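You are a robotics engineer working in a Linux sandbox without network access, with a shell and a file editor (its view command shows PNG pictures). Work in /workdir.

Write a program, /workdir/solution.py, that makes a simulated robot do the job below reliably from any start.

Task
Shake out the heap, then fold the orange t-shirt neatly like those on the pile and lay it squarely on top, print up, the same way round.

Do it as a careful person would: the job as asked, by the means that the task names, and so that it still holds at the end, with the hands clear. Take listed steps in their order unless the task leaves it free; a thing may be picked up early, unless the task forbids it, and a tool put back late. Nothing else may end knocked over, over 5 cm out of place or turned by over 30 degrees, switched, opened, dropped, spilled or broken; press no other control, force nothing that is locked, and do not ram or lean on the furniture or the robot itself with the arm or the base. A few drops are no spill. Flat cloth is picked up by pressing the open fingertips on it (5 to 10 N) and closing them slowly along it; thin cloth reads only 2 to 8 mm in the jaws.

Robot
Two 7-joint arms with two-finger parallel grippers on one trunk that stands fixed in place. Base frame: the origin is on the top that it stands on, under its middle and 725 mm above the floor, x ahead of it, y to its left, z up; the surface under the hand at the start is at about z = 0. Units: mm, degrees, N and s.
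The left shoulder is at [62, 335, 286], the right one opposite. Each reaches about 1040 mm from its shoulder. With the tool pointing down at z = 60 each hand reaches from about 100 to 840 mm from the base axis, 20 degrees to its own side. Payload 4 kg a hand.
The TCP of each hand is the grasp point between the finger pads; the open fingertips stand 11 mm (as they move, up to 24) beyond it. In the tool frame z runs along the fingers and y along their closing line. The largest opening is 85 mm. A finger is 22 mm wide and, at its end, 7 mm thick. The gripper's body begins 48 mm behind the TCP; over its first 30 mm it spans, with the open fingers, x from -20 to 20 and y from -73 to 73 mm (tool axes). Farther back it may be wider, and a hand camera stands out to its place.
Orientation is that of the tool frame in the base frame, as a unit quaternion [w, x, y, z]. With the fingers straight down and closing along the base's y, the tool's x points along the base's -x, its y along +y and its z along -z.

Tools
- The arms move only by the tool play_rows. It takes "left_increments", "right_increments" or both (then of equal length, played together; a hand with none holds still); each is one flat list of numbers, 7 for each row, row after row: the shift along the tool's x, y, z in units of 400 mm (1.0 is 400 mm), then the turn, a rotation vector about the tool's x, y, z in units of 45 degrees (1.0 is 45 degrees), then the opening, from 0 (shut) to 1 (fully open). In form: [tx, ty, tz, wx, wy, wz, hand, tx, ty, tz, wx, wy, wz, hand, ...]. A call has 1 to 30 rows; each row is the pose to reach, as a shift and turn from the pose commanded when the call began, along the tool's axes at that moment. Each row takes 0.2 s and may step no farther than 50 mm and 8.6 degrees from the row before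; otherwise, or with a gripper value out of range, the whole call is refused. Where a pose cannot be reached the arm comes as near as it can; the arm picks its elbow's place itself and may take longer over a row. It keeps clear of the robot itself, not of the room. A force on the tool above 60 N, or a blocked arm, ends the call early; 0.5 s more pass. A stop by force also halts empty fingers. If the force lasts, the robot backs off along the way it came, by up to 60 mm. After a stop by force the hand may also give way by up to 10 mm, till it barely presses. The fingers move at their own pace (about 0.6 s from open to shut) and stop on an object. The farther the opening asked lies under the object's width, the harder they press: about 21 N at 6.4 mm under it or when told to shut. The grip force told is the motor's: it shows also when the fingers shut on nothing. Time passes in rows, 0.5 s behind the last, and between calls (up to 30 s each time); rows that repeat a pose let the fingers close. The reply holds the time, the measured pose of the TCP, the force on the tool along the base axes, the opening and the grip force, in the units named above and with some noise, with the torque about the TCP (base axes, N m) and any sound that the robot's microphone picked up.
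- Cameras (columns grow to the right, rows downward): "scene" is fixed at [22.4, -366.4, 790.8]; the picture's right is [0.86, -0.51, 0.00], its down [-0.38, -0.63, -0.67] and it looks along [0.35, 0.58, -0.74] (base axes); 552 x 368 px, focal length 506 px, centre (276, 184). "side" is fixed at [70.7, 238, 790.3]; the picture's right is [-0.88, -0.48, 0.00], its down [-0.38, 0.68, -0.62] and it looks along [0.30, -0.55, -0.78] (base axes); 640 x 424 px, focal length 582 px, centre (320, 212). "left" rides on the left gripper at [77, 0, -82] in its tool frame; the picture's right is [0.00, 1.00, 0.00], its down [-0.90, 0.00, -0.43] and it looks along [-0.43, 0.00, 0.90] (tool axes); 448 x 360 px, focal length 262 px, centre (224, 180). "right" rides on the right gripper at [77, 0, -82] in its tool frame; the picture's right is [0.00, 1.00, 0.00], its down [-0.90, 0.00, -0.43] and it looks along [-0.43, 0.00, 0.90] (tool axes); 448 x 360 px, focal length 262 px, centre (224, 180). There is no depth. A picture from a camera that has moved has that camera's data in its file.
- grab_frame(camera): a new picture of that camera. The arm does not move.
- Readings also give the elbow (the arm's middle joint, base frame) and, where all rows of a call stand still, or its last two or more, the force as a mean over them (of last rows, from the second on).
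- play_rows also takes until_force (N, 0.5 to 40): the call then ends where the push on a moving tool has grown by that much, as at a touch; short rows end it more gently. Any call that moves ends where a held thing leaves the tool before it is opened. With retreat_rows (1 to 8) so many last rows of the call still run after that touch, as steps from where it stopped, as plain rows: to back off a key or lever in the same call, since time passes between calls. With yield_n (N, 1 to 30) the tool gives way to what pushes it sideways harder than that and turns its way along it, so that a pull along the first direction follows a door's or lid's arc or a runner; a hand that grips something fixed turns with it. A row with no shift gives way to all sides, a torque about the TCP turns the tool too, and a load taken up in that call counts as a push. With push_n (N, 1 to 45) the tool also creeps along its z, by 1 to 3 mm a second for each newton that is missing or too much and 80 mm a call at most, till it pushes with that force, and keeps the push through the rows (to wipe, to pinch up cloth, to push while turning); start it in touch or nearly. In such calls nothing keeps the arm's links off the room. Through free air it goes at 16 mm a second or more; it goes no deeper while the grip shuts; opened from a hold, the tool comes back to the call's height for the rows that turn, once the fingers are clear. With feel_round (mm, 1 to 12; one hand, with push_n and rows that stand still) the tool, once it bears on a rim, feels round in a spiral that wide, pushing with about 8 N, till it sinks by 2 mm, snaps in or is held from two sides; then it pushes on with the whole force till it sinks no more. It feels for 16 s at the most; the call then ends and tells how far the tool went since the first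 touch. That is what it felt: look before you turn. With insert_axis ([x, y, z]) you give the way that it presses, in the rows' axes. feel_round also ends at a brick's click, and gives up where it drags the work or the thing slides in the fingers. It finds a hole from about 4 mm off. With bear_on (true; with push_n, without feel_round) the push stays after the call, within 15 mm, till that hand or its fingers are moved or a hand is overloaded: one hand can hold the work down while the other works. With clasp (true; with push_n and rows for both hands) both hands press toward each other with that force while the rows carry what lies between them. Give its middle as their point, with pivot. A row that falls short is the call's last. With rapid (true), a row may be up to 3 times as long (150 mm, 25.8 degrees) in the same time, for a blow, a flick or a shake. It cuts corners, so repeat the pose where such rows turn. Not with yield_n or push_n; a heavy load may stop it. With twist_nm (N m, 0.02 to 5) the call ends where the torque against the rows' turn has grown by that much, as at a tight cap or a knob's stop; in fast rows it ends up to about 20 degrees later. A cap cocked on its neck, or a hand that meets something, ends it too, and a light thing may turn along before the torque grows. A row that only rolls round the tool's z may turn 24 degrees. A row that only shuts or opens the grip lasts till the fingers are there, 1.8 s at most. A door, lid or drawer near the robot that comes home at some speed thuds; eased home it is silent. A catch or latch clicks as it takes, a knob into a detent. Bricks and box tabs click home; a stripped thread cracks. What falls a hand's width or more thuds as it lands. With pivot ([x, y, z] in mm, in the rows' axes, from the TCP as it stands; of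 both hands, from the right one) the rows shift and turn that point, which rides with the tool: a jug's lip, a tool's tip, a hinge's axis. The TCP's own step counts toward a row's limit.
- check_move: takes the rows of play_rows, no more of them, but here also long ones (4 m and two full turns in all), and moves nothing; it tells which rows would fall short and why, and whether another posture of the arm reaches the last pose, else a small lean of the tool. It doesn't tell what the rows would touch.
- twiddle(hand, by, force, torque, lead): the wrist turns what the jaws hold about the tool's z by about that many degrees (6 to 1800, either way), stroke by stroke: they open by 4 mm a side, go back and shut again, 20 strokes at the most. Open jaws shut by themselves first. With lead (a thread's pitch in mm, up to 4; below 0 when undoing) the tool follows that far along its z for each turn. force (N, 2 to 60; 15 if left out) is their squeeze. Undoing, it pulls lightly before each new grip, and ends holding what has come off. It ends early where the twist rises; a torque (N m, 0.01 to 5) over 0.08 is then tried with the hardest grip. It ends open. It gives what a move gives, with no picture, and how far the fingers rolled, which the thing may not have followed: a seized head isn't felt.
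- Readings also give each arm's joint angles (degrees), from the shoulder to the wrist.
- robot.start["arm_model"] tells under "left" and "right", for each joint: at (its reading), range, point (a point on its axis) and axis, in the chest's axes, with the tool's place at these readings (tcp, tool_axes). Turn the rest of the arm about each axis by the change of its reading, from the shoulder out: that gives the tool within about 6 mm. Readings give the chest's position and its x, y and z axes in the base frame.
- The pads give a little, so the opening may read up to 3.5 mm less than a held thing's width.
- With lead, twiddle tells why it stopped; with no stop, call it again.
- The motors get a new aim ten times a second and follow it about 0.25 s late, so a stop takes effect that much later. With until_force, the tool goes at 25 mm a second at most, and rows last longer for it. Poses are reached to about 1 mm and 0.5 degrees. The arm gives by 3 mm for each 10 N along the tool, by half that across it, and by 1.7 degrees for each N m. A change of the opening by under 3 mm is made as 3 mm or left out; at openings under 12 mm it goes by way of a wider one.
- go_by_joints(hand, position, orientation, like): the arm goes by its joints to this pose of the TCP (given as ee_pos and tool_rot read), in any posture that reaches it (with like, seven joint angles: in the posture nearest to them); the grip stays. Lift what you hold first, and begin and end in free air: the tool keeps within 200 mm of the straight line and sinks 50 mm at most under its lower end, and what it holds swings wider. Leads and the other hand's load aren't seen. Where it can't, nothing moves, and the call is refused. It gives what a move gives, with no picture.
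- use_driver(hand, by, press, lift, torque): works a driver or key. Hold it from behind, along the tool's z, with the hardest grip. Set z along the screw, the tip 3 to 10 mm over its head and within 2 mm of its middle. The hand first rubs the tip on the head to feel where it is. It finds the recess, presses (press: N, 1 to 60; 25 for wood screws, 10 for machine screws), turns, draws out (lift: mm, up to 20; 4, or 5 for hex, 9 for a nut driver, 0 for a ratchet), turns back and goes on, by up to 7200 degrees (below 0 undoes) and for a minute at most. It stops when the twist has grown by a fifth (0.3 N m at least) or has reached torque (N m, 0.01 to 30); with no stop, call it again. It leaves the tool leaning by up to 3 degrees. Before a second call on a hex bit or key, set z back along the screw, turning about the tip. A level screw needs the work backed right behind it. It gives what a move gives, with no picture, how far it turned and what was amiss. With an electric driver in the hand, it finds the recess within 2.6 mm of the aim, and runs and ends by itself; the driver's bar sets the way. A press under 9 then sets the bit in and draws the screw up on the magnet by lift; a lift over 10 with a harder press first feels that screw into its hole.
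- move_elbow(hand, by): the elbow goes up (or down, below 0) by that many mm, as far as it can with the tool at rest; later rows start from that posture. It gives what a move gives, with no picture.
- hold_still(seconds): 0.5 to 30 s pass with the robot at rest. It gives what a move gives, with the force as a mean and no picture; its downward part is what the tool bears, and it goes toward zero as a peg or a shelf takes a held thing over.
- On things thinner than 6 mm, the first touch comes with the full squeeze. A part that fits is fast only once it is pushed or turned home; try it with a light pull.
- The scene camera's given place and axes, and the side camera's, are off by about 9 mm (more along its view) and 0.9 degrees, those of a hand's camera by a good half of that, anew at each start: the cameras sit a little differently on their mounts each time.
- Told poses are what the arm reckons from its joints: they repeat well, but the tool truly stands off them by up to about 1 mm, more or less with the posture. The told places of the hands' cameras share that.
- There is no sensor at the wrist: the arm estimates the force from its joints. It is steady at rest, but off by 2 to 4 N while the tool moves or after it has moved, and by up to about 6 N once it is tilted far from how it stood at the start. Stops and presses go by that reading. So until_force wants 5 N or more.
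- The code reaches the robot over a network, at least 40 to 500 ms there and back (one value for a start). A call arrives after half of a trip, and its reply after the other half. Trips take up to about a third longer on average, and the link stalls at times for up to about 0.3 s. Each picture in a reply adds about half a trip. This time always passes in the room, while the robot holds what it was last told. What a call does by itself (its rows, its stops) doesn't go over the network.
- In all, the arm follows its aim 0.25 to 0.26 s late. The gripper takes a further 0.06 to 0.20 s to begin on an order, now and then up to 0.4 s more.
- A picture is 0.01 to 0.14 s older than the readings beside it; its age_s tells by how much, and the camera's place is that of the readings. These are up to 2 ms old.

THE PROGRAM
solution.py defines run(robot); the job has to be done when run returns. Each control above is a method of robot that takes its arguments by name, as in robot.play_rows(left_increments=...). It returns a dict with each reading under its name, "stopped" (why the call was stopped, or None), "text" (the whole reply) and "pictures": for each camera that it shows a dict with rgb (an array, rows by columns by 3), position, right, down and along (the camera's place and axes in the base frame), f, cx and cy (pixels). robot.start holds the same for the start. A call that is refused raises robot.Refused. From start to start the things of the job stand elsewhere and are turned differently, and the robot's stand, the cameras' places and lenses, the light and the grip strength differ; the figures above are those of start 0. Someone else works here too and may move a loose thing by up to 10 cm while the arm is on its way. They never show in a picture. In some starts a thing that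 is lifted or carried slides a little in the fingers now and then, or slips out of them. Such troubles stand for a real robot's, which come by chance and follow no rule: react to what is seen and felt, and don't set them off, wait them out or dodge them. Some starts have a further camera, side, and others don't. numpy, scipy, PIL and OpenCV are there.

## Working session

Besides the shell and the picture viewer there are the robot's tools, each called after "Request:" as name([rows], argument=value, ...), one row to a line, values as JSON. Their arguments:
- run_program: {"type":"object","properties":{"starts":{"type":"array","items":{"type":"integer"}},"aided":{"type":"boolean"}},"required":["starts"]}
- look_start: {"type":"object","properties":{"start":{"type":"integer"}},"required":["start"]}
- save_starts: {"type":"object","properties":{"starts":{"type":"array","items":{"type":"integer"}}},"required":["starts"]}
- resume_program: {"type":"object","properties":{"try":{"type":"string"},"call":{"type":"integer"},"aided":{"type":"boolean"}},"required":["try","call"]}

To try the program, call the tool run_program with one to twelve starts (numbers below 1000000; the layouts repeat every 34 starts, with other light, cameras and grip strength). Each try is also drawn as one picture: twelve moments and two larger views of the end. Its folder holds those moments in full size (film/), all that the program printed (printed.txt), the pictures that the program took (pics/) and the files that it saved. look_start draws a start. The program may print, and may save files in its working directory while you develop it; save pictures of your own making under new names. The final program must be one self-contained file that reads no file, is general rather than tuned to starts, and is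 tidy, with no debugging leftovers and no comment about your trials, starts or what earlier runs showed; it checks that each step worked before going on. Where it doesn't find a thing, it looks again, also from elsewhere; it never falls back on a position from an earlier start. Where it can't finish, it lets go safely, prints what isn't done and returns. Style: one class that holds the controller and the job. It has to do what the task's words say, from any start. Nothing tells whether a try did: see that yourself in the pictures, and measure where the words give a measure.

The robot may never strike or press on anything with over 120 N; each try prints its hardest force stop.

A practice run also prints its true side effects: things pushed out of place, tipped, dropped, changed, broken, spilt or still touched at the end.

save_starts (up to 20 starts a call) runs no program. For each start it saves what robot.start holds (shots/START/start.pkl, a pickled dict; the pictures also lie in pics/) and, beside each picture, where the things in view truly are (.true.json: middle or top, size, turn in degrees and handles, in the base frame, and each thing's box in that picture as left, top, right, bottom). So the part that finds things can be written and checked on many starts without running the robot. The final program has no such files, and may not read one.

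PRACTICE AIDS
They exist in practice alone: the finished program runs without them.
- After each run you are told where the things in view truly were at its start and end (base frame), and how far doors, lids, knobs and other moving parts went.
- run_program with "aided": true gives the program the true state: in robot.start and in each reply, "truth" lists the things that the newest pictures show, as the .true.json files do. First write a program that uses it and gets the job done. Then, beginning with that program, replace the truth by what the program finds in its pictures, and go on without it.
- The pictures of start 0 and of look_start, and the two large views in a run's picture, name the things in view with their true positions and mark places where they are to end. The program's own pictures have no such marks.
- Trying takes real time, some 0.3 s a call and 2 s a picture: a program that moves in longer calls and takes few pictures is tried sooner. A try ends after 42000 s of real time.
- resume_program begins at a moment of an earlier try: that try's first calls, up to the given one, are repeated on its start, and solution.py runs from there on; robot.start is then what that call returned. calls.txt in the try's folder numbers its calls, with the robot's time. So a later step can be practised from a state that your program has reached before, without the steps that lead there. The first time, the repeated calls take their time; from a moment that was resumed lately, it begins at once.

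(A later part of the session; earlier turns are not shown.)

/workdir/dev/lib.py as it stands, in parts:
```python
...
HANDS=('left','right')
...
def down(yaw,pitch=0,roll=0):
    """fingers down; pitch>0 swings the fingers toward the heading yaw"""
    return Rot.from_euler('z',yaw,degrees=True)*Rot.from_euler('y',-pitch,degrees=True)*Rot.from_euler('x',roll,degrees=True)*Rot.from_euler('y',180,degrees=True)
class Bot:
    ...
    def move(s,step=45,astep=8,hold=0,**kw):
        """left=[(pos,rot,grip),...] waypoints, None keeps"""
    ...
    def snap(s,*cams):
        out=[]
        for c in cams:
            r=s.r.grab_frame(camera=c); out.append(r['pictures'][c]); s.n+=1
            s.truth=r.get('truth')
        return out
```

Request:
run_program(starts=[4], aided=true)

```text
start 4: the program ran to its end; ended at 20 s after 10 calls; force stops 0; side effects: club tee is still touched; picture: runs/004_start4/film.png
truly, at the start (base frame, mm): orange t-shirt middle [469.0, -149.0, 32.0], its own corners (two of the hem, then the upper outer ends) [[414.0, -206.0, 1.0], [461.0, -151.0, 1.0], [572.0, -188.0, 1.0], [376.0, -130.0, 1.0]], the middle of its top edge [546.0, -108.0, 5.0], 20% lying open; folded orange t-shirt middle [458.0, -536.0, 37.0], turned -75.0 degrees; folded orange t-shirt middle [462.0, -528.0, 16.0], turned -78.0 degrees; shirt board middle [462.0, -530.0, 3.0], turned -76.0 degrees
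truly, at the end (base frame, mm): orange t-shirt middle [468.0, -157.0, 423.0], its own corners (two of the hem, then the upper outer ends) [[443.0, -197.0, 356.0], [446.0, -154.0, 415.0], [556.0, -164.0, 363.0], [406.0, -195.0, 272.0]], the middle of its top edge [525.0, -123.0, 351.0], 12% lying open
-43.3, 105.9, 97.3, 43.0, 74.0, 118.5]
right_elbow: [329.1, -423.1, 596.1]
left joints allow a turn about the tool's z of: [50.0, -360.0]
right joints allow a turn about the tool's z of: [310.0, -80.0]
the left upper arm leant on something, up to 57 N
chest position: [0.0, 0.0, 285.8]
chest axes: [[1.0, 0.0, 0.0], [0.0, 1.0, 0.0], [0.0, 0.0, 1.0]]
hardest press of base, trunk or arm so far: 52 N
stops so far: 1
stopped in row 8 (left hand): the arm was blocked (upper arm on something outside); the commanded pose is now the measured one
[]
[    36s sim 7.2] down l:[307.2, 228.3, 396.4] F[0.8, -1.2, 0.5] w85.1 r:[469.7, -150.6, 59.3] F[-1.5, 0.9, 0.6] w85.1 None
[   137s sim 11.0] shut l:[307.2, 228.3, 396.4] F[0.9, -1.3, 0.4] w85.1 r:[469.4, -150.6, 60.5] F[-1.5, 0.8, 0.9] w11.5 None
[   267s sim 14.6] up l:[307.2, 228.3, 396.4] F[0.7, -1.2, 0.4] w85.1 r:[468.7, -150.5, 494.9] F[-0.3, 1.6, -0.8] w11.2 None
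[   298s sim 14.6] pics l:[307.2, 228.3, 396.4] F[0.7, -1.2, 0.4] w85.1 r:[468.7, -150.5, 494.9] F[-0.3, 1.6, -0.8] w11.2 None
[{'name': 'orange t-shirt', 'centre': [468.0, -157.0, 423.0], 'corners': [[424.0, -232.0, 349.0], [574.0, -169.0, 413.0], [556.0, -113.0, 417.0], [394.0, -139.0, 286.0]], 'top_z': 522.0, 'own_corners': [[443.0, -197.0, 356.0], [446.0, -154.0, 415.0], [556.0, -164.0, 363.0], [407.0, -195.0, 272.0]], 'lies_open': 0.12, 'neck': [525.0, -123.0, 351.0]}]
[   390s sim 14.6] hold l:[307.2, 228.3, 396.4] F[0.7, -1.2, 0.4] w85.1 r:[468.7, -150.5, 494.9] F[-0.3, 1.6, -0.8] w11.2 None
time: 19.6
left_ee_pos: [307.2, 228.3, 396.4]
left_tool_rot: [0.23, 0.398, 0.884, -0.088]
left_wrist_force: [0.7, -1.1, 0.5]
left_mean force: [0.64, -1.19, 0.39]
left_torque: [0.13, 0.14, 0.0]
left_grip_width: 85.1
left_finger_force: 0.0
left_joint angles: [-77.0, 45.1, -145.9, 113.4, 36.3, 79.1, 158.1]
left_elbow: [110.0, 622.1, 585.9]
right_ee_pos: [468.7, -150.4, 494.8]
right_tool_rot: [-0.004, -0.001, 1.0, -0.001]
right_wrist_force: [-0.2, 1.5, -0.8]
right_mean force: [-0.25, 1.53, -0.78]
right_torque: [-0.26, 0.03, -0.07]
right_grip_width: 11.2
right_finger_force: 32.9
right_joint angles: [175.7, -29.2, 118.5, 44.1, 28.8, 118.1, 140.6]
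right_elbow: [261.0, -330.1, 655.9]
chest position: [0.0, 0.0, 285.8]
chest axes: [[1.0, 0.0, 0.0], [0.0, 1.0, 0.0], [0.0, 0.0, 1.0]]
hardest press of base, trunk or arm so far: 52 N
stops so far: 1
[   474s sim 14.6] hold l:[307.2, 228.3, 396.4] F[0.7, -1.2, 0.4] w85.1 r:[468.7, -150.5, 494.9] F[-0.3, 1.6, -0.8] w11.2 None
```

```bash
cd /workdir; ls -R runs/004_start4 | head -60; cat runs/004_start4/printed.txt | head -40; cat runs/004_start4/calls.txt; which gcc g++ cc clang; pip list 2>/dev/null
```

```text
runs/004_start4:
calls.txt
film
film.png
pics
printed.txt
solution.py

runs/004_start4/film:
00_0s.png
01_0s.png
02_7s.png
03_7s.png
04_7s.png
05_15s.png
06_15s.png
07_15s.png
08_15s.png
09_15s.png
10_20s.png
11_20s.png

runs/004_start4/pics:
000_left.json
000_left.png
000_right.json
000_right.png
000_scene.json
000_scene.png
000_side.json
000_side.png
007_left.json
007_left.png
008_right.json
008_right.png
009_scene.json
009_scene.png
010_side.json
010_side.png
/workdir/runs/004_start4 2 ['Refused', '__class__', '__delattr__', '__dict__', '__dir__', '__doc__', '__eq__', '__firstlineno__', '__format__', '__ge__', '__getattr__', '__getattribute__', '__getstate__', '__gt__', '__hash__', '__init__', '__init_subclass__', '__le__', '__lt__', '__module__', '__ne__', '__new__', '__reduce__', '__reduce_ex__', '__repr__', '__setattr__', '__sizeof__', '__static_attributes__', '__str__', '__subclasshook__', '__weakref__', '_answer', '_n', 'start']
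STOP time: 5.0
left_ee_pos: [307.2, 228.3, 396.5]
left_tool_rot: [0.23, 0.398, 0.884, -0.088]
left_wrist_force: [0.7, -1.7, 0.3]
left_torque: [0.16, 0.1, 0.02]
left_grip_width: 85.1
left_finger_force: 0.0
left_joint angles: [-76.9, 45.0, -145.9, 113.4, 36.3, 79.1, 158.2]
left_elbow: [109.8, 621.1, 585.8]
right_ee_pos: [466.7, -154.4, 203.3]
right_tool_rot: [-0.002, 0.001, 1.0, 0.0]
right_wrist_force: [-0.8, 1.2, -0.9]
right_torque: [-0.11, -0.06, -0.02]
right_grip_width: 85.1
right_finger_force: 0.0
right_joint angles: [158.1, -43.3, 105.9, 97.3, 43.0, 74.0, 118.5]
right_elbow: [329.1, -423.1, 596.1]
left joints allow a turn about the tool's z of: [50.0, -360.0]
right joints allow a turn about the tool's z of: [310.0, -80.0]
the left upper arm leant on something, up to 57 N
chest position: [0.0, 0.0, 285.8]
chest axes: [[1.0, 0.0, 0.0], [0.0, 1.0, 0.0], [0.0, 0.0, 1.0]]
hardest press of base, trunk or arm so far: 52 N
stops so far: 1
stopped in row 8 (left hand): the arm was blocked (upper arm on something outside); the commanded pose is now the measured one
[    13s sim 5.0] over l:[307.2, 228.3, 396.5] F[0.7, -1.7, 0.3] w85.1 r:[466.7, -154.4, 203.3] F[-0.8, 1.2, -0.9] w85.1 stopped in row 8 (left hand): the arm was blocked (upper arm on something outside); the commanded pose is now the measured one
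time: 5.0
left_ee_pos: [307.2, 228.3, 396.5]
left_tool_rot: [0.23, 0.398, 0.884, -0.088]
left_wrist_force: [0.7, -1.7, 0.3]
left_torque: [0.16, 0.1, 0.02]
left_grip_width: 85.1
left_finger_force: 0.0
left_joint angles: [-76.9, 45.0, -145.9, 113.4, 36.3, 79.1, 158.2]
left_elbow: [109.8, 621.1, 585.8]
right_ee_pos: [466.7, -154.4, 203.3]
right_tool_rot: [-0.002, 0.001, 1.0, 0.0]
right_wrist_force: [-0.8, 1.2, -0.9]
right_torque: [-0.11, -0.06, -0.02]
1 5.0 s play_rows
2 7.2 s play_rows
3 11.0 s play_rows
4 14.6 s play_rows
5 14.7 s grab_frame
6 14.9 s grab_frame
7 15.1 s grab_frame
8 15.3 s grab_frame
9 17.9 s hold_still
10 19.6 s hold_stillwhich: no gcc in (/usr/local/sbin:/usr/local/bin:/usr/sbin:/usr/bin:/sbin:/bin)
which: no g++ in (/usr/local/sbin:/usr/local/bin:/usr/sbin:/usr/bin:/sbin:/bin)
which: no cc in (/usr/local/sbin:/usr/local/bin:/usr/sbin:/usr/bin:/sbin:/bin)
which: no clang in (/usr/local/sbin:/usr/local/bin:/usr/sbin:/usr/bin:/sbin:/bin)
```

View /workdir/runs/004_start4/film.png

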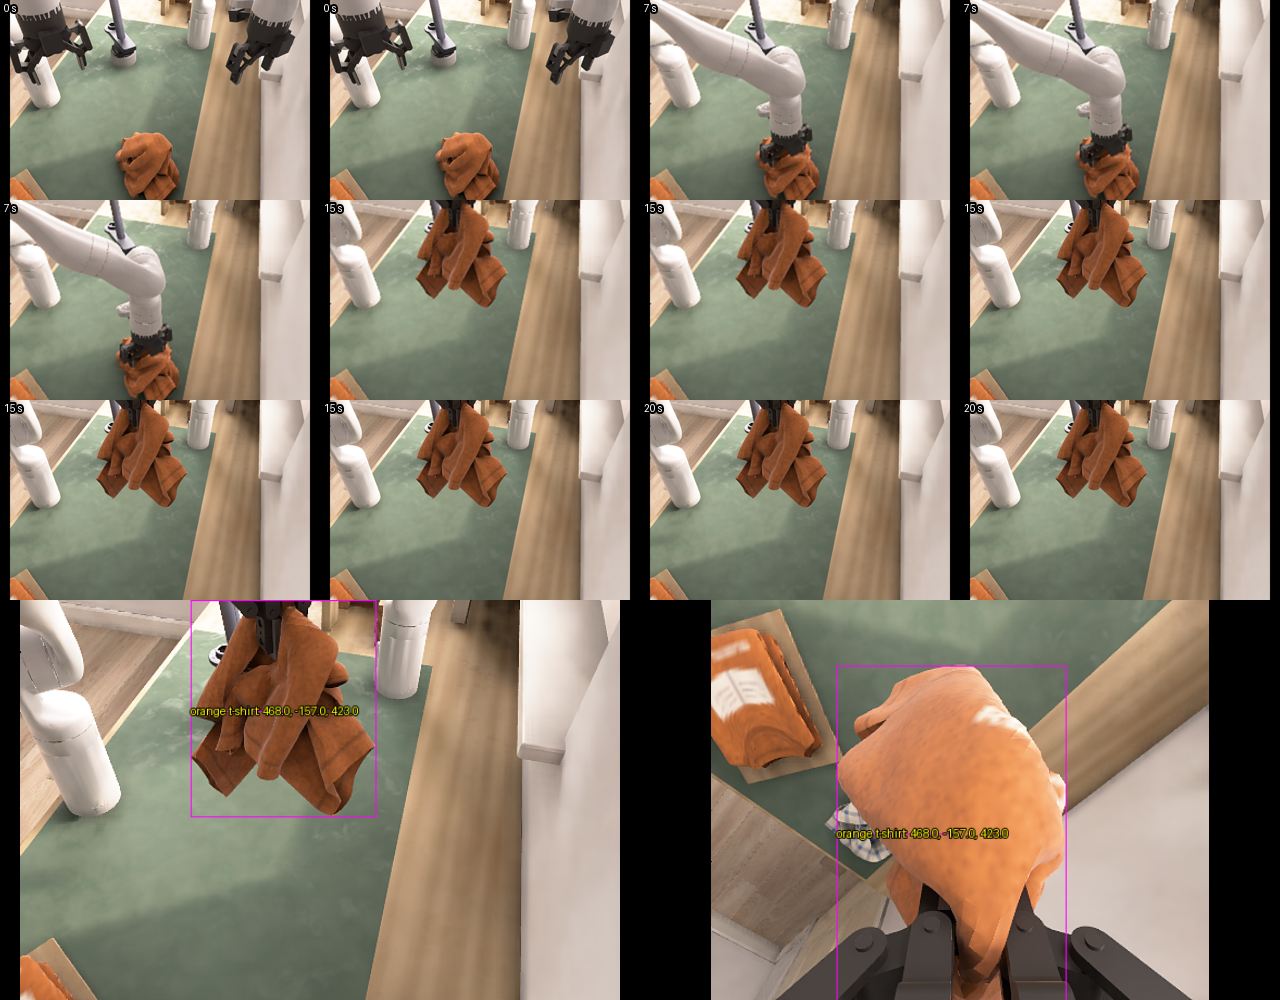

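```bash
cd /workdir; cat >> dev/lib.py <<'E'
CAM=np.array([77,0,-82.])
def look_pose(target,yaw,dist,elev=90):
    """TCP pose so that the hand camera sees target from dist, elev degrees above the horizon, heading yaw"""
    r=down(yaw,90-elev-25.5)
    along=r.apply([-0.43,0,0.903])
    return np.array(target)-along*dist-r.apply(CAM), r
def truth(robot,name):
    return [t for t in robot.start['truth'] if t['name']==name]
def jl(b,tag):
    l=b.last
    print(f"[{time.time()-b.t0:5.0f} {l['time']}]",tag,*(f"\n   {h[0]} tcp {l[h+'_ee_pos']} elb {l[h+'_elbow']} q {l[h+'_joint angles']}" for h in HANDS),l['stopped'],flush=True)
E
cat > solution.py <<'E'
import sys, os
sys.path.insert(0,'/workdir/dev')
from lib import *
def run(robot):
    print('wall clock',time.ctime())
    b=Bot(robot); jl(b,'start')
    c=np.array(truth(robot,'orange t-shirt')[0]['centre'])
    for h in HANDS:
        b.last=robot.move_elbow(hand=h,by=150); jl(b,'elbow '+h)
    print(b.last['text'])
    for yaw,el in ((0,85),(45,55),(90,55),(0,55),(-45,55),(-90,60)):
        b.move(right=look_pose(c,yaw,290,el)); jl(b,f'look {yaw}'); b.snap('right')
    b.move(right=([400,-350,400],down(0))); jl(b,'away')
    b.move(left=([350,-50,350],down(-45))); jl(b,'l1')
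    b.last=robot.move_elbow(hand='left',by=150); jl(b,'elbow')
    for yaw,el in ((-45,55),(-90,55),(-135,60)):
        b.move(left=look_pose(c,yaw,290,el)); jl(b,f'look {yaw}'); b.snap('left')
    print('wall clock',time.ctime())
E
```

```text
(no output)
```

Request:
run_program(starts=[4,6,13], aided=true)

```text
start 4: the program ran to its end; ended at 34 s after 23 calls; force stops 0; side effects: pressed on wally- with the arm or base; picture: runs/005_start4/film.png
truly, at the start (base frame, mm): orange t-shirt middle [469.0, -149.0, 32.0], its own corners (two of the hem, then the upper outer ends) [[414.0, -206.0, 1.0], [461.0, -151.0, 1.0], [572.0, -188.0, 1.0], [376.0, -130.0, 1.0]], the middle of its top edge [546.0, -108.0, 5.0], 20% lying open; folded orange t-shirt middle [458.0, -536.0, 37.0], turned -75.0 degrees; folded orange t-shirt middle [462.0, -528.0, 16.0], turned -78.0 degrees; shirt board middle [462.0, -530.0, 3.0], turned -76.0 degrees
truly, at the end (base frame, mm): orange t-shirt middle [469.0, -149.0, 32.0], its own corners (two of the hem, then the upper outer ends) [[414.0, -206.0, 1.0], [461.0, -151.0, 1.0], [572.0, -188.0, 1.0], [376.0, -130.0, 1.0]], the middle of its top edge [546.0, -108.0, 5.0], 20% lying open; checked duster middle [701.0, -327.0, 21.0], its own corners [[696.0, -355.0, 1.0], [659.0, -246.0, 1.0], [691.0, -279.0, 44.0], [718.0, -465.0, 1.0]], 21% lying open; folded orange t-shirt middle [458.0, -536.0, 37.0], turned -75.0 degrees; folded orange t-shirt middle [462.0, -528.0, 16.0], turned -78.0 degrees; shirt board middle [462.0, -530.0, 3.0], turned -76.0 degrees
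ght_ee_pos: [399.8, -349.7, 400.7]
right_tool_rot: [-0.001, -0.002, 1.0, -0.003]
right_wrist_force: [-2.2, 1.4, -0.1]
right_torque: [-0.14, -0.19, -0.04]
right_grip_width: 85.1
right_finger_force: 0.1
right_joint angles: [-49.9, 49.8, -121.3, 84.3, 47.3, 117.6, 123.3]
right_elbow: [253.0, -583.1, 562.0]
left joints allow a turn about the tool's z of: [0.0, -360.0]
the left upper arm leant on something, up to 181 N
chest position: [0.2, 0.0, 285.8]
chest axes: [[1.0, -0.0005, 0.0], [0.0005, 1.0, 0.0], [0.0, 0.0, 1.0]]
hardest press of base, trunk or arm so far: 180 N
stops so far: 1
stopped in row 6 (left hand): the arm was blocked (upper arm on something outside); the commanded pose is now the measured one
[   66 31.3] look -90 
   l tcp [454.4, -79.7, 203.4] elb [417.9, 286.0, 503.9] q [8.7, 59.6, -82.5, 77.9, 59.9, 79.9, 175.4] 
   r tcp [399.8, -349.7, 400.7] elb [253.0, -583.1, 562.0] q [-49.9, 49.8, -121.3, 84.3, 47.3, 117.6, 123.3] stopped in row 6 (left hand): the arm was blocked (upper arm on something outside); the commanded pose is now the measured one
STOP time: 33.3
left_ee_pos: [452.1, -81.5, 202.6]
left_tool_rot: [0.065, 0.644, 0.76, -0.057]
left_wrist_force: [2.0, -3.0, 0.1]
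left_torque: [0.27, 0.16, -0.01]
left_grip_width: 85.1
left_finger_force: 0.0
left_joint angles: [8.9, 60.4, -83.4, 77.7, 60.3, 80.6, 175.5]
left_elbow: [419.9, 285.1, 499.0]
right_ee_pos: [399.8, -349.5, 400.8]
right_tool_rot: [-0.001, -0.002, 1.0, -0.003]
right_wrist_force: [-2.2, 1.4, 0.3]
right_torque: [-0.24, -0.2, -0.03]
right_grip_width: 85.1
right_finger_force: 0.0
right_joint angles: [-49.9, 49.8, -121.3, 84.3, 47.3, 117.6, 123.3]
right_elbow: [253.0, -583.1, 562.0]
left joints allow a turn about the tool's z of: [0.0, -360.0]
the left upper arm leant on something, up to 136 N
chest position: [0.2, 0.0, 285.8]
chest axes: [[1.0, -0.0003, 0.0], [0.0003, 1.0, 0.0], [0.0, 0.0, 1.0]]
hardest press of base, trunk or arm so far: 180 N
stops so far: 2
stopped in row 1 (left hand): the arm was blocked (upper arm on something outside); the commanded pose is now the measured one
[   71 33.3] look -135 
   l tcp [452.1, -81.5, 202.6] elb [419.9, 285.1, 499.0] q [8.9, 60.4, -83.4, 77.7, 60.3, 80.6, 175.5] 
   r tcp [399.8, -349.5, 400.8] elb [253.0, -583.1, 562.0] q [-49.9, 49.8, -121.3, 84.3, 47.3, 117.6, 123.3] stopped in row 1 (left hand): the arm was blocked (upper arm on something outside); the commanded pose is now the measured one
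wall clock Wed Dec 30 14:35:10 2026

start 6: the program ran to its end; ended at 29 s after 23 calls; force stops 0; side effects: none; picture: runs/005_start6/film.png
truly, at the start (base frame, mm): orange t-shirt middle [468.0, -173.0, 32.0], its own corners (two of the hem, then the upper outer ends) [[396.0, -207.0, 1.0], [461.0, -172.0, 1.0], [550.0, -247.0, 1.0], [389.0, -122.0, 1.0]], the middle of its top edge [554.0, -164.0, 5.0], 21% lying open; folded orange t-shirt middle [550.0, -541.0, 37.0], turned -46.0 degrees
truly, at the end (base frame, mm): orange t-shirt middle [468.0, -173.0, 32.0], its own corners (two of the hem, then the upper outer ends) [[396.0, -207.0, 1.0], [461.0, -172.0, 1.0], [550.0, -247.0, 1.0], [389.0, -122.0, 1.0]], the middle of its top edge [554.0, -164.0, 5.0], 21% lying open; checked duster middle [701.0, -327.0, 21.0], its own corners [[696.0, -355.0, 1.0], [659.0, -246.0, 1.0], [691.0, -279.0, 44.0], [718.0, -465.0, 1.0]], 21% lying open; folded orange t-shirt middle [550.0, -541.0, 37.0], turned -46.0 degrees; folded orange t-shirt middle [550.0, -532.0, 16.0], turned -49.0 degrees
[349.6, -50.7, 349.5] elb [191.0, 220.1, 670.0] q [41.8, 24.2, -18.1, 69.0, 7.5, 87.9, 166.4] 
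   r tcp [401.0, -351.2, 399.9] elb [253.0, -585.9, 558.9] q [-50.3, 50.2, -121.6, 84.3, 47.5, 117.4, 123.5] None
[   52 23.2] elbow 
   l tcp [350.1, -50.2, 349.7] elb [191.1, 220.9, 669.9] q [41.6, 24.2, -18.1, 69.1, 7.4, 87.8, 166.4] 
   r tcp [401.0, -351.2, 399.9] elb [253.0, -585.9, 558.9] q [-50.3, 50.2, -121.6, 84.3, 47.5, 117.4, 123.5] None
[   56 24.6] look -45 
   l tcp [413.4, -119.9, 201.8] elb [238.0, 169.0, 631.7] q [43.5, 34.9, -15.1, 79.9, 12.2, 57.2, 163.8] 
   r tcp [401.0, -351.2, 399.9] elb [253.0, -585.9, 558.9] q [-50.3, 50.2, -121.6, 84.4, 47.5, 117.4, 123.5] None
STOP time: 27.8
left_ee_pos: [448.2, -106.7, 203.4]
left_tool_rot: [0.066, 0.659, 0.747, -0.055]
left_wrist_force: [1.0, -0.4, -1.4]
left_torque: [-0.02, 0.19, -0.09]
left_grip_width: 85.0
left_finger_force: 0.1
left_joint angles: [12.9, 66.4, -91.5, 73.9, 68.9, 88.1, 174.2]
left_elbow: [436.0, 255.9, 460.0]
left hand out of reach, approached as far as the arm can: row 6 (row 6: joint 7 at its end (1 is at the shoulder); short by 6.0 mm and 5.0 degrees)
right_ee_pos: [400.9, -351.2, 399.9]
right_tool_rot: [0.0, -0.002, 1.0, 0.002]
right_wrist_force: [-0.1, 1.5, -0.4]
right_torque: [-0.25, -0.14, -0.18]
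right_grip_width: 85.0
right_finger_force: 0.1
right_joint angles: [-50.3, 50.2, -121.6, 84.3, 47.5, 117.4, 123.5]
right_elbow: [253.0, -585.9, 558.9]
left joints allow a turn about the tool's z of: [0.0, -360.0]
the left upper arm leant on something, up to 32 N
chest position: [0.0, 0.1, 285.9]
chest axes: [[1.0, 0.0, 0.0], [0.0, 1.0, 0.0], [0.0, 0.0, 1.0]]
hardest press of base, trunk or arm so far: 31 N
stops so far: 1
stopped in row 6 (left hand): the arm was blocked (upper arm on something outside); the commanded pose is now the measured one
[   64 27.8] look -90 
   l tcp [448.2, -106.7, 203.4] elb [436.0, 255.9, 460.0] q [12.9, 66.4, -91.5, 73.9, 68.9, 88.1, 174.2] 
   r tcp [400.9, -351.2, 399.9] elb [253.0, -585.9, 558.9] q [-50.3, 50.2, -121.6, 84.3, 47.5, 117.4, 123.5] stopped in row 6 (left hand): the arm was blocked (upper arm on something outside); the commanded pose is now the measured one
[   69 29.1] look -135 
   l tcp [454.0, -107.6, 203.5] elb [460.0, 217.0, 353.9] q [17.9, 81.5, -117.1, 72.3, 91.2, 108.9, 175.4] 
   r tcp [401.0, -351.2, 399.9] elb [253.0, -585.9, 558.9] q [-50.3, 50.2, -121.6, 84.4, 47.5, 117.4, 123.5] None
wall clock Wed Dec 30 14:35:07 2026

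start 13: the program ran to its end; ended at 35 s after 23 calls; force stops 0; side effects: none; picture: runs/005_start13/film.png
truly, at the start (base frame, mm): orange t-shirt middle [502.0, -340.0, 32.0], its own corners (two of the hem, then the upper outer ends) [[425.0, -360.0, 1.0], [495.0, -338.0, 1.0], [569.0, -428.0, 1.0], [434.0, -275.0, 1.0]], the middle of its top edge [589.0, -347.0, 5.0], 20% lying open; checked duster middle [465.0, -627.0, 21.0], its own corners [[441.0, -643.0, 1.0], [492.0, -540.0, 1.0], [491.0, -586.0, 44.0], [379.0, -737.0, 1.0]], 21% lying open; folded orange t-shirt middle [204.0, -618.0, 37.0], turned -91.0 degrees; folded orange t-shirt middle [210.0, -612.0, 16.0], turned -94.0 degrees
truly, at the end (base frame, mm): orange t-shirt middle [502.0, -340.0, 32.0], its own corners (two of the hem, then the upper outer ends) [[425.0, -360.0, 1.0], [495.0, -338.0, 1.0], [569.0, -428.0, 1.0], [434.0, -275.0, 1.0]], the middle of its top edge [589.0, -347.0, 5.0], 20% lying open; checked duster middle [465.0, -627.0, 21.0], its own corners [[441.0, -643.0, 1.0], [492.0, -540.0, 1.0], [491.0, -586.0, 44.0], [379.0, -737.0, 1.0]], 21% lying open
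 -328.1, 690.0] q [3.8, 15.7, 25.0, 111.4, -19.5, 51.7, -103.1] None
[   30 10.9] look 90 
   l tcp [543.6, -5.0, 293.2] elb [306.9, 203.0, 602.0] q [28.4, 41.6, -15.4, 49.5, 10.2, 89.9, 139.9] 
   r tcp [502.1, -416.7, 201.2] elb [249.9, -360.1, 660.3] q [-7.3, 27.0, 15.3, 93.2, -17.6, 65.3, -61.1] None
[   40 14.4] look 0 
   l tcp [543.6, -5.0, 293.1] elb [307.2, 201.9, 602.0] q [28.4, 41.6, -15.4, 49.4, 10.2, 90.0, 139.9] 
   r tcp [425.0, -340.2, 201.2] elb [128.1, -297.0, 700.0] q [31.2, 9.8, 38.4, 120.4, -10.5, 42.6, -166.5] None
[   47 17.8] look -45 
   l tcp [543.5, -5.0, 293.4] elb [306.9, 202.9, 601.7] q [28.4, 41.6, -15.4, 49.5, 10.2, 89.9, 139.9] 
   r tcp [447.4, -286.1, 201.1] elb [204.9, -15.0, 525.1] q [67.5, 54.5, 104.4, 113.2, -53.0, 78.4, -174.9] None
[   55 20.7] look -90 
   l tcp [543.6, -4.9, 293.2] elb [306.9, 202.9, 601.7] q [28.4, 41.6, -15.4, 49.5, 10.2, 89.9, 139.9] 
   r tcp [465.1, -283.9, 203.3] elb [333.1, -13.0, 334.0] q [51.4, 82.8, 130.3, 107.2, -68.9, 117.6, -175.2] None
[   63 23.6] away 
   l tcp [543.5, -5.0, 293.1] elb [306.9, 202.9, 601.7] q [28.4, 41.6, -15.4, 49.5, 10.2, 90.0, 139.9] 
   r tcp [399.8, -349.1, 400.6] elb [186.0, -128.8, 634.1] q [61.4, 33.4, 113.3, 87.6, -31.7, 104.4, -133.0] None
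[   69 25.7] l1 
   l tcp [349.7, -50.1, 349.9] elb [211.0, 232.0, 666.1] q [34.8, 25.8, -30.2, 68.8, 12.7, 88.5, 162.2] 
   r tcp [400.0, -348.7, 400.4] elb [186.0, -128.3, 632.8] q [61.3, 33.6, 113.2, 87.5, -31.7, 104.4, -133.1] None
[   72 27.2] elbow 
   l tcp [349.8, -50.0, 349.7] elb [184.1, 217.0, 672.0] q [44.3, 23.7, -13.5, 69.2, 5.4, 87.7, 167.9] 
   r tcp [400.0, -348.7, 400.4] elb [187.1, -128.2, 632.9] q [61.3, 33.6, 113.2, 87.5, -31.7, 104.4, -133.1] None
[   76 29.5] look -45 
   l tcp [434.9, -256.7, 220.9] elb [258.1, 53.8, 534.9] q [55.2, 53.9, -10.2, 38.1, 10.7, 80.4, 163.7] 
   r tcp [400.0, -348.8, 400.4] elb [187.1, -128.2, 632.9] q [61.3, 33.6, 113.2, 87.5, -31.7, 104.4, -133.1] None
[   84 32.8] look -90 
   l tcp [469.4, -259.6, 210.6] elb [364.0, 72.2, 421.0] q [42.1, 72.2, -92.0, 29.0, 83.3, 97.6, 175.5] 
   r tcp [400.0, -348.7, 400.4] elb [186.0, -128.2, 633.0] q [61.3, 33.6, 113.2, 87.5, -31.7, 104.4, -133.1] None
[   88 34.3] look -135 
   l tcp [469.5, -259.7, 210.7] elb [366.0, 65.8, 403.1] q [42.6, 74.6, -103.4, 29.1, 94.4, 100.9, 175.7] 
   r tcp [400.0, -348.7, 400.4] elb [186.0, -128.2, 633.0] q [61.3, 33.6, 113.2, 87.5, -31.7, 104.4, -133.1] None
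wall clock Wed Dec 30 14:35:25 2026
```

```bash
cd /workdir; ls runs/005_start4/pics; grep -v "^[lr][ei][fg]" runs/005_start4/printed.txt | head -60; cat > dev/tile.py <<'E'
import sys,cv2,numpy as np,json,os
# tile.py out cols width files...
out,cols,w=sys.argv[1],int(sys.argv[2]),int(sys.argv[3]); ims=[]
h=None
for f in sys.argv[4:]:
    im=cv2.imread(f)
    if h is None: h=int(im.shape[0]*w/im.shape[1])
    s=min(w/im.shape[1],h/im.shape[0]); im=cv2.resize(im,None,fx=s,fy=s,interpolation=cv2.INTER_CUBIC if s>1 else cv2.INTER_AREA)[:h,:w]
    c=np.zeros((h,w,3),np.uint8); c[:im.shape[0],:im.shape[1]]=im
    cv2.putText(c,f.replace('runs/','').replace('pics/','').replace('.png','').replace('start','s'),(3,14),0,0.45,(0,255,255),1); ims.append(c)
while len(ims)%cols: ims.append(np.zeros_like(ims[0]))
cv2.imwrite(out,np.vstack([np.hstack(ims[i:i+cols]) for i in range(0,len(ims),cols)]),[cv2.IMWRITE_JPEG_QUALITY,88])
E
python3 dev/tile.py dev/t.jpg 3 660 $(ls runs/005_start4/pics/*right.png | tail -n +2)
```

```text
000_left.json
000_left.png
000_right.json
000_right.png
000_scene.json
000_scene.png
000_side.json
000_side.png
005_right.json
005_right.png
007_right.json
007_right.png
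009_right.json
009_right.png
012_right.json
012_right.png
014_right.json
014_right.png
016_right.json
016_right.png
023_left.json
023_left.png
025_left.json
025_left.png
028_left.json
028_left.png
wall clock Wed Dec 30 14:33:57 2026
[    0 0.0] start 
   l tcp [536.7, 83.8, 316.5] elb [291.0, 279.9, 634.1] q [13.6, 34.6, -27.8, 60.4, 15.4, 88.2, 142.5] 
   r tcp [359.0, -287.0, 345.6] elb [151.1, -523.0, 647.9] q [112.8, -31.3, 68.1, 102.0, 28.8, 90.6, 132.5] None
[    2 1.3] elbow left 
   l tcp [536.5, 83.6, 316.5] elb [278.0, 263.0, 639.1] q [18.6, 33.1, -17.2, 60.7, 9.3, 87.4, 146.6] 
   r tcp [359.0, -287.1, 345.6] elb [151.1, -523.0, 647.9] q [112.7, -31.3, 68.1, 102.0, 28.8, 90.6, 132.5] None
[    6 3.4] elbow right 
   l tcp [536.7, 83.8, 316.3] elb [279.0, 263.0, 638.9] q [18.5, 33.2, -17.2, 60.7, 9.3, 87.4, 146.6] 
   r tcp [359.1, -287.1, 345.5] elb [63.8, -382.8, 703.0] q [83.6, -8.0, 68.2, 102.0, 7.5, 81.0, 163.2] None
time: 3.4
chest position: [0.0, 0.0, 285.8]
chest axes: [[1.0, 0.0, 0.0], [0.0, 1.0, 0.0], [0.0, 0.0, 1.0]]
[   12 7.0] look 0 
   l tcp [536.6, 83.7, 316.6] elb [277.8, 262.9, 639.0] q [18.5, 33.1, -17.2, 60.7, 9.4, 87.4, 146.5] 
   r tcp [487.2, -148.8, 216.9] elb [307.0, -219.0, 608.0] q [25.4, 39.8, 13.2, 69.8, -13.2, 91.5, 168.4] None
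[   18 9.3] look 45 
   l tcp [536.6, 83.8, 316.4] elb [277.8, 262.9, 639.0] q [18.5, 33.1, -17.2, 60.7, 9.3, 87.4, 146.6] 
   r tcp [414.5, -203.6, 202.5] elb [203.0, -450.0, 663.0] q [-37.0, 27.0, -72.0, 115.1, 31.5, 50.1, 175.1] None
[   23 11.7] look 90 
   l tcp [536.7, 83.8, 316.5] elb [277.8, 262.9, 639.0] q [18.5, 33.1, -17.2, 60.7, 9.3, 87.4, 146.6] 
   r tcp [457.3, -220.8, 200.3] elb [436.2, -518.0, 312.0] q [-24.5, 87.2, -129.4, 104.6, 75.8, 117.5, 175.4] None
[   30 14.7] look 0 
   l tcp [536.7, 83.8, 316.3] elb [279.2, 262.8, 639.0] q [18.5, 33.2, -17.2, 60.7, 9.3, 87.4, 146.6] 
   r tcp [392.7, -149.1, 202.2] elb [393.0, -457.1, 510.2] q [-18.8, 58.7, -104.0, 114.2, 65.6, 90.4, 80.8] None
[   34 16.7] look -45 
   l tcp [536.7, 83.8, 316.3] elb [279.2, 262.8, 639.0] q [18.5, 33.2, -17.2, 60.7, 9.4, 87.4, 146.6] 
   r tcp [414.5, -94.6, 201.8] elb [391.0, -372.9, 541.9] q [-5.4, 53.3, -88.1, 99.7, 60.2, 89.2, 43.2] None
[   39 18.7] look -90 
   l tcp [536.7, 83.7, 316.5] elb [277.9, 263.0, 638.9] q [18.5, 33.1, -17.2, 60.7, 9.3, 87.4, 146.6] 
   r tcp [469.6, -86.9, 207.7] elb [390.1, -365.9, 544.1] q [-4.5, 53.0, -78.5, 84.9, 53.0, 88.2, 15.4] None
[   46 21.9] away 
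   l tcp [536.7, 83.7, 316.4] elb [279.0, 263.1, 639.0] q [18.5, 33.2, -17.2, 60.6, 9.3, 87.4, 146.6] 
   r tcp [399.6, -349.5, 401.0] elb [251.8, -584.2, 561.0] q [-50.3, 49.9, -121.6, 84.4, 47.2, 117.3, 123.3] None
[   51 24.5] l1 
   l tcp [350.3, -49.4, 349.9] elb [212.0, 232.0, 666.2] q [34.8, 25.8, -30.1, 68.8, 12.7, 88.6, 162.4] 
   r tcp [399.7, -349.2, 400.8] elb [253.0, -583.1, 562.0] q [-49.9, 49.8, -121.4, 84.3, 47.3, 117.6, 123.3] None
[   54 25.9] elbow 
   l tcp [350.3, -49.3, 349.9] elb [184.0, 217.0, 672.0] q [44.2, 23.7, -13.6, 69.2, 5.5, 87.7, 168.1] 
   r tcp [399.7, -349.3, 400.9] elb [253.0, -583.1, 562.0] q [-50.0, 49.8, -121.4, 84.3, 47.3, 117.6, 123.3] None
[   58 28.1] look -45 
   l tcp [414.9, -96.6, 201.8] elb [227.2, 179.9, 642.0] q [43.3, 32.4, -11.8, 83.9, 9.1, 55.1, 167.6] 
   r tcp [399.7, -349.2, 400.8] elb [253.0, -583.1, 562.0] q [-50.0, 49.8, -121.4, 84.3, 47.3, 117.6, 123.3] None
STOP time: 31.3
the left upper arm leant on something, up to 181 N
chest position: [0.2, 0.0, 285.8]
chest axes: [[1.0, -0.0005, 0.0], [0.0005, 1.0, 0.0], [0.0, 0.0, 1.0]]
hardest press of base, trunk or arm so far: 180 N
stops so far: 1
stopped in row 6 (left hand): the arm was blocked (upper arm on something outside); the commanded pose is now the measured one
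[   66 31.3] look -90 
   l tcp [454.4, -79.7, 203.4] elb [417.9, 286.0, 503.9] q [8.7, 59.6, -82.5, 77.9, 59.9, 79.9, 175.4] 
   r tcp [399.8, -349.7, 400.7] elb [253.0, -583.1, 562.0] q [-49.9, 49.8, -121.3, 84.3, 47.3, 117.6, 123.3] stopped in row 6 (left hand): the arm was blocked (upper arm on something outside); the commanded pose is now the measured one
STOP time: 33.3
the left upper arm leant on something, up to 136 N
chest position: [0.2, 0.0, 285.8]
chest axes: [[1.0, -0.0003, 0.0], [0.0003, 1.0, 0.0], [0.0, 0.0, 1.0]]
hardest press of base, trunk or arm so far: 180 N
stops so far: 2
stopped in row 1 (left hand): the arm was blocked (upper arm on something outside); the commanded pose is now the measured one
```

View /workdir/dev/t.jpg

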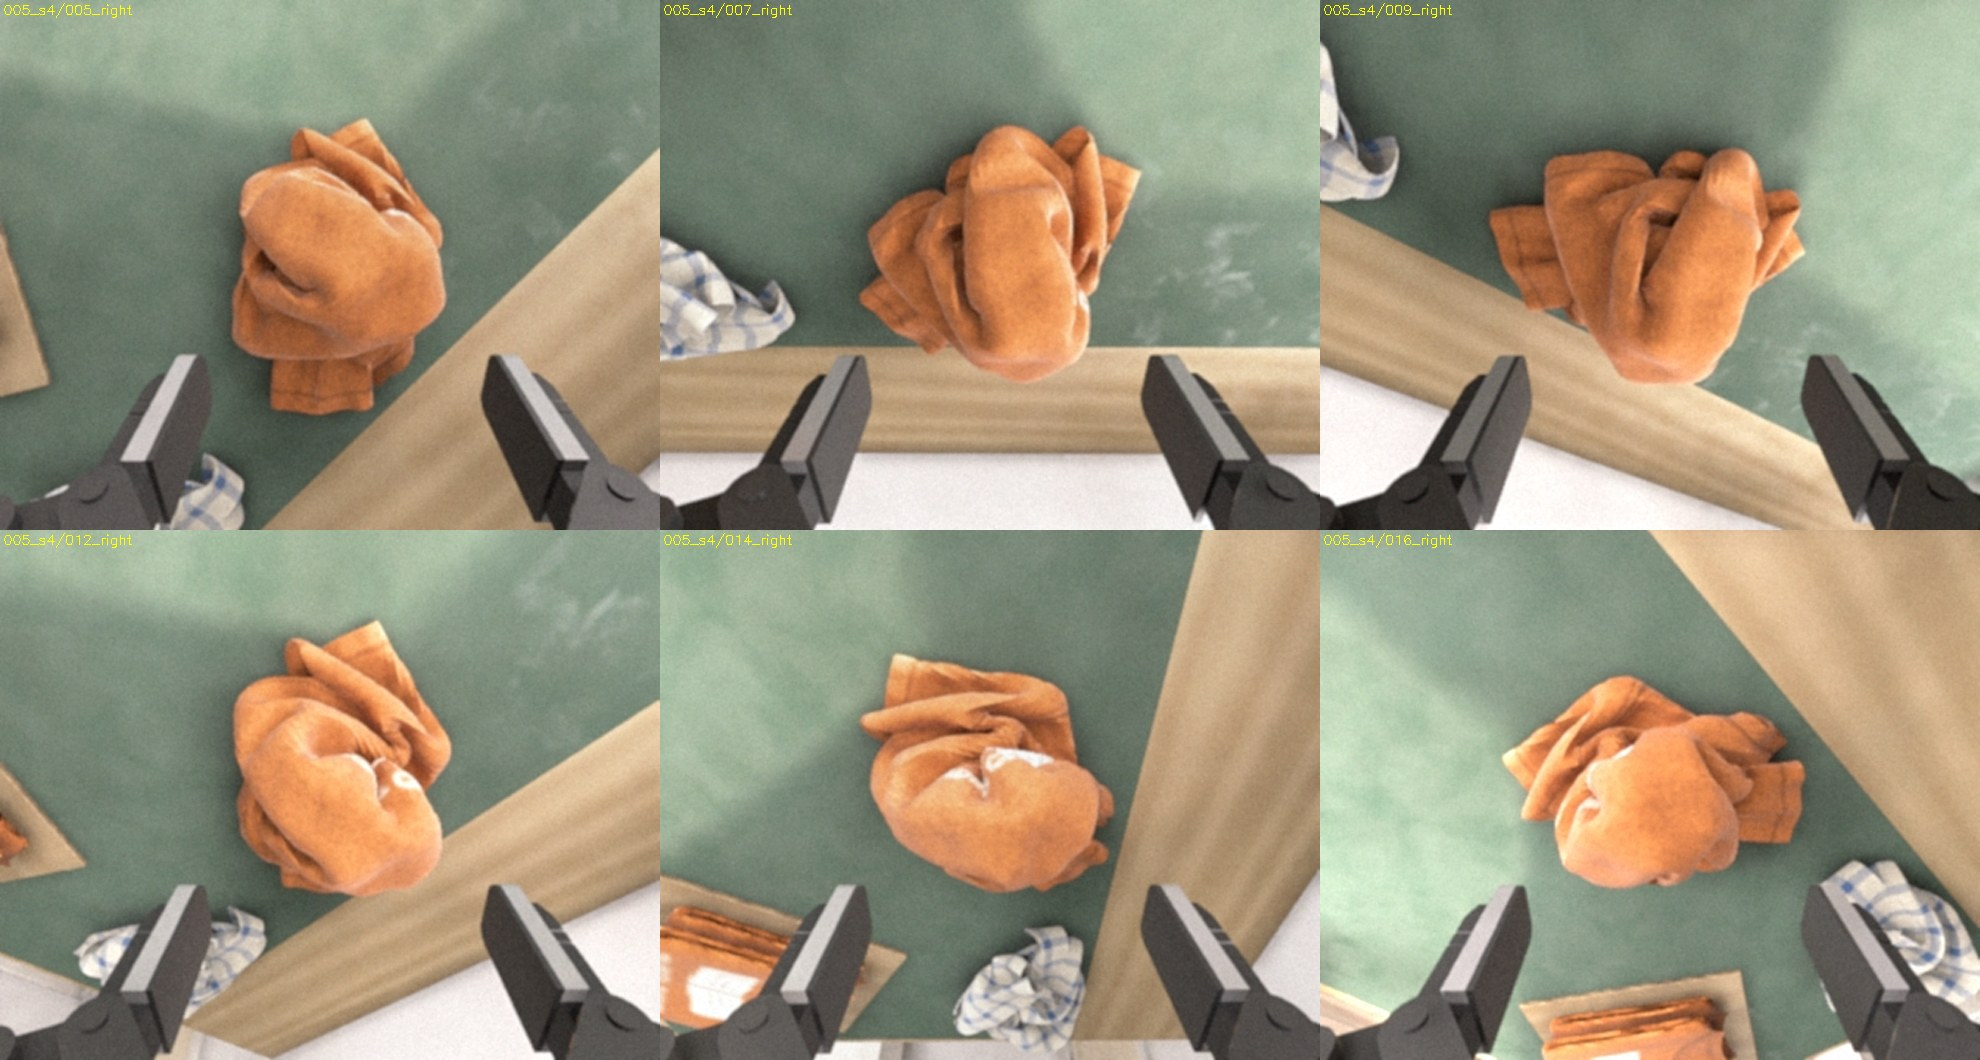

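```bash
cd /workdir; cat > dev/kin.py <<'E'
import numpy as np, pickle
from scipy.spatial.transform import Rotation as Rot
def rod(a,t):
    K=np.array([[0,-a[2],a[1]],[a[2],0,-a[0]],[-a[1],a[0],0]]); return np.eye(3)+np.sin(t)*K+(1-np.cos(t))*K@K
class Arm:
    def __init__(s,start,h):
        m=start['arm_model'][h]; c=np.array(start['chest position']); A=np.array(start['chest axes']).T
        s.at=np.array(m['at']); s.rng=np.array(m['range']); s.pt=np.array(m['point'])@A.T+c; s.ax=np.array(m['axis'])@A.T
        s.ax/=np.linalg.norm(s.ax,axis=1)[:,None]
        s.tcp=A@m['tcp']+c; s.R=A@np.array(m['tool_axes']).T
    def fk(s,q):
        R=np.eye(3); t=np.zeros(3); P=[];Ax=[]
        for i in range(7):
            P.append(R@s.pt[i]+t); Ax.append(R@s.ax[i])
            Ri=rod(s.ax[i],np.radians(q[i]-s.at[i])); t=R@(s.pt[i]-Ri@s.pt[i])+t; R=R@Ri
        return R@s.tcp+t,R@s.R,np.array(P),np.array(Ax)
    def track(s,q,p,R,w=np.ones(7),it=3):
        q=np.array(q,float)
        for _ in range(it):
            p0,R0,P,A=s.fk(q)
            e=np.r_[(p-p0)/1000,Rot.from_matrix(R@R0.T).as_rotvec()]
            J=np.vstack([np.cross(A,(p0-P)/1000).T,A.T])*w
            q+=np.degrees(w*(J.T@np.linalg.solve(J@J.T+1e-5*np.eye(6),e)))
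        return q
E
cat > dev/t_kin.py <<'E'
import sys,re; sys.path.insert(0,'dev')
from kin import *; from lib import *
for st in (4,6,13):
  start=pickle.load(open(f'shots/{st}/start.pkl','rb'))
  txt=open(f'runs/005_start{st}/printed.txt').read()
  for h in HANDS:
    arm=Arm(start,h)
    Q=[eval(m[1]) for m in re.findall(r'   '+h[0]+r' tcp (\[.*?\]) elb \[.*?\] q (\[.*?\])',txt)]
    for a,b in zip(Q,Q[1:]):
        p0,R0,P0,_=arm.fk(a); p1,R1,P1,_=arm.fk(b)
        if np.linalg.norm(p1-p0)<20: continue
        rv=Rot.from_matrix(R0.T@R1).as_rotvec(); q=a
        for t in np.linspace(0,1,30): q=arm.track(q,p0+(p1-p0)*t,R0@Rot.from_rotvec(rv*t).as_matrix())
        print(st,h,'from',np.round(P0[3]),'true',np.round(P1[3]),'pred',np.round(arm.fk(q)[2][3]),np.round(b),np.round(q))
E
python3 dev/t_kin.py
```

```text
4 left from [279. 263. 639.] true [211. 232. 666.] pred [213. 233. 666.] [ 35.  26. -30.  69.  13.  89. 162.] [ 34.  26. -31.  69.  13.  89. 162.]
4 left from [184. 217. 672.] true [227. 180. 642.] pred [227. 180. 642.] [ 43.  32. -12.  84.   9.  55. 168.] [ 43.  32. -12.  84.   9.  55. 168.]
4 left from [227. 180. 642.] true [417. 286. 504.] pred [279. 214. 626.] [  9.  60. -82.  78.  60.  80. 175.] [ 29.  36. -24.  79.  10.  59. 208.]
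4 right from [  63. -383.  703.] true [ 307. -219.  608.] pred [ 289. -110.  562.] [ 25.  40.  13.  70. -13.  92. 168.] [ 45.  48.  57.  71. -36. 101. 188.]
4 right from [ 307. -219.  608.] true [ 202. -450.  663.] pred [ 137. -309.  699.] [-37.  27. -72. 115.  32.  50. 175.] [ 20.  11.   4. 117.  -7.  44. 215.]
4 right from [ 202. -450.  663.] true [ 436. -519.  311.] pred [ 273. -514.  598.] [ -24.   87. -129.  105.   76.  118.  175.] [-39.  43. -79. 104.  40.  64. 210.]
4 right from [ 436. -519.  311.] true [ 393. -457.  510.] pred [ 432. -443.  449.] [ -19.   59. -104.  114.   66.   90.   81.] [ -15.   68. -112.  114.   70.  103.   75.]
4 right from [ 393. -457.  510.] true [ 391. -373.  542.] pred [ 390. -373.  543.] [ -5.  53. -88. 100.  60.  89.  43.] [ -5.  53. -88. 100.  60.  89.  43.]
4 right from [ 391. -373.  542.] true [ 390. -366.  544.] pred [ 391. -367.  544.] [ -4.  53. -78.  85.  53.  88.  15.] [ -5.  53. -79.  85.  53.  88.  15.]
4 right from [ 390. -366.  544.] true [ 252. -585.  561.] pred [ 301. -582.  522.] [ -50.   50. -122.   84.   47.  117.  123.] [ -44.   57. -130.   85.   52.  126.  114.]
6 left from [209. 242. 669.] true [191. 221. 670.] pred [189. 219. 671.] [ 42.  24. -18.  69.   8.  88. 166.] [ 43.  24. -17.  69.   7.  88. 167.]
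6 left from [191. 221. 670.] true [237. 169. 632.] pred [239. 170. 632.] [ 44.  35. -15.  80.  12.  57. 164.] [ 43.  35. -16.  80.  13.  57. 163.]
6 left from [237. 169. 632.] true [436. 256. 460.] pred [292. 202. 613.] [ 13.  66. -92.  74.  69.  88. 174.] [ 30.  39. -28.  75.  14.  61. 206.]
6 right from [  66. -354.  706.] true [ 307. -236.  614.] pred [ 291. -123.  570.] [ 22.  39.  10.  72. -11.  90. 169.] [ 43.  47.  56.  73. -34.  99. 190.]
6 right from [ 307. -236.  614.] true [ 200. -479.  654.] pred [ 134. -319.  700.] [-44.  30. -77. 116.  35.  52. 175.] [ 13.  10.   1. 118.  -8.  44. 219.]
6 right from [ 200. -479.  654.] true [ 423. -542.  313.] pred [ 266. -539.  588.] [ -28.   87. -130.  106.   74.  117.  176.] [-43.  45. -83. 105.  42.  66. 208.]
6 right from [ 423. -542.  313.] true [ 380. -481.  514.] pred [ 419. -470.  457.] [ -23.   58. -105.  116.   65.   90.   83.] [ -19.   67. -113.  116.   68.  101.   77.]
6 right from [ 380. -481.  514.] true [ 381. -393.  551.] pred [ 380. -393.  552.] [ -9.  52. -88. 102.  59.  88.  45.] [ -9.  52. -88. 102.  59.  88.  45.]
6 right from [ 381. -393.  551.] true [ 380. -387.  553.] pred [ 380. -387.  554.] [ -8.  51. -78.  88.  52.  86.  17.] [ -8.  51. -78.  88.  52.  86.  17.]
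6 right from [ 380. -387.  553.] true [ 252. -586.  559.] pred [ 295. -585.  525.] [ -50.   50. -122.   84.   48.  117.  124.] [ -45.   56. -129.   84.   52.  125.  116.]
13 left from [307. 203. 602.] true [211. 232. 666.] pred [209. 231. 667.] [ 35.  26. -30.  69.  13.  88. 162.] [ 36.  26. -29.  69.  12.  88. 163.]
13 left from [184. 217. 672.] true [258.  55. 535.] pred [258.  55. 535.] [ 55.  54. -10.  38.  11.  80. 164.] [ 55.  54. -10.  38.  11.  80. 164.]
13 left from [258.  55. 535.] true [364.  72. 420.] pred [293.  56. 504.] [ 42.  72. -92.  29.  83.  98. 176.] [ 51.  59. -15.  30.  11.  83. 190.]
13 right from [ 157. -306.  695.] true [ 340. -245.  588.] pred [ 340. -245.  588.] [  18.   44.   39.   70.  -20.   95. -161.] [  18.   43.   39.   70.  -20.   95. -161.]
13 right from [ 340. -245.  588.] true [ 177. -328.  690.] pred [ 179. -321.  689.] [   4.   16.   25.  111.  -20.   52. -103.] [   7.   16.   30.  112.  -21.   52. -101.]
13 right from [ 177. -328.  690.] true [ 250. -360.  660.] pred [ 250. -360.  660.] [ -7.  27.  15.  93. -18.  65. -61.] [ -7.  27.  15.  93. -18.  65. -61.]
13 right from [ 250. -360.  660.] true [ 128. -297.  700.] pred [ 128. -302.  700.] [  31.   10.   38.  120.  -10.   43. -166.] [  28.   10.   34.  120.   -9.   42. -168.]
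13 right from [ 128. -297.  700.] true [205. -15. 525.] pred [ 153. -232.  684.] [  68.   54.  104.  113.  -53.   78. -175.] [  50.   18.   48.  113.   -8.   49. -223.]
13 right from [333. -13. 334.] true [ 186. -129.  634.] pred [269. -99. 569.] [  61.   33.  113.   88.  -32.  104. -133.] [  51.   47.  126.   87.  -42.  117. -116.]
```

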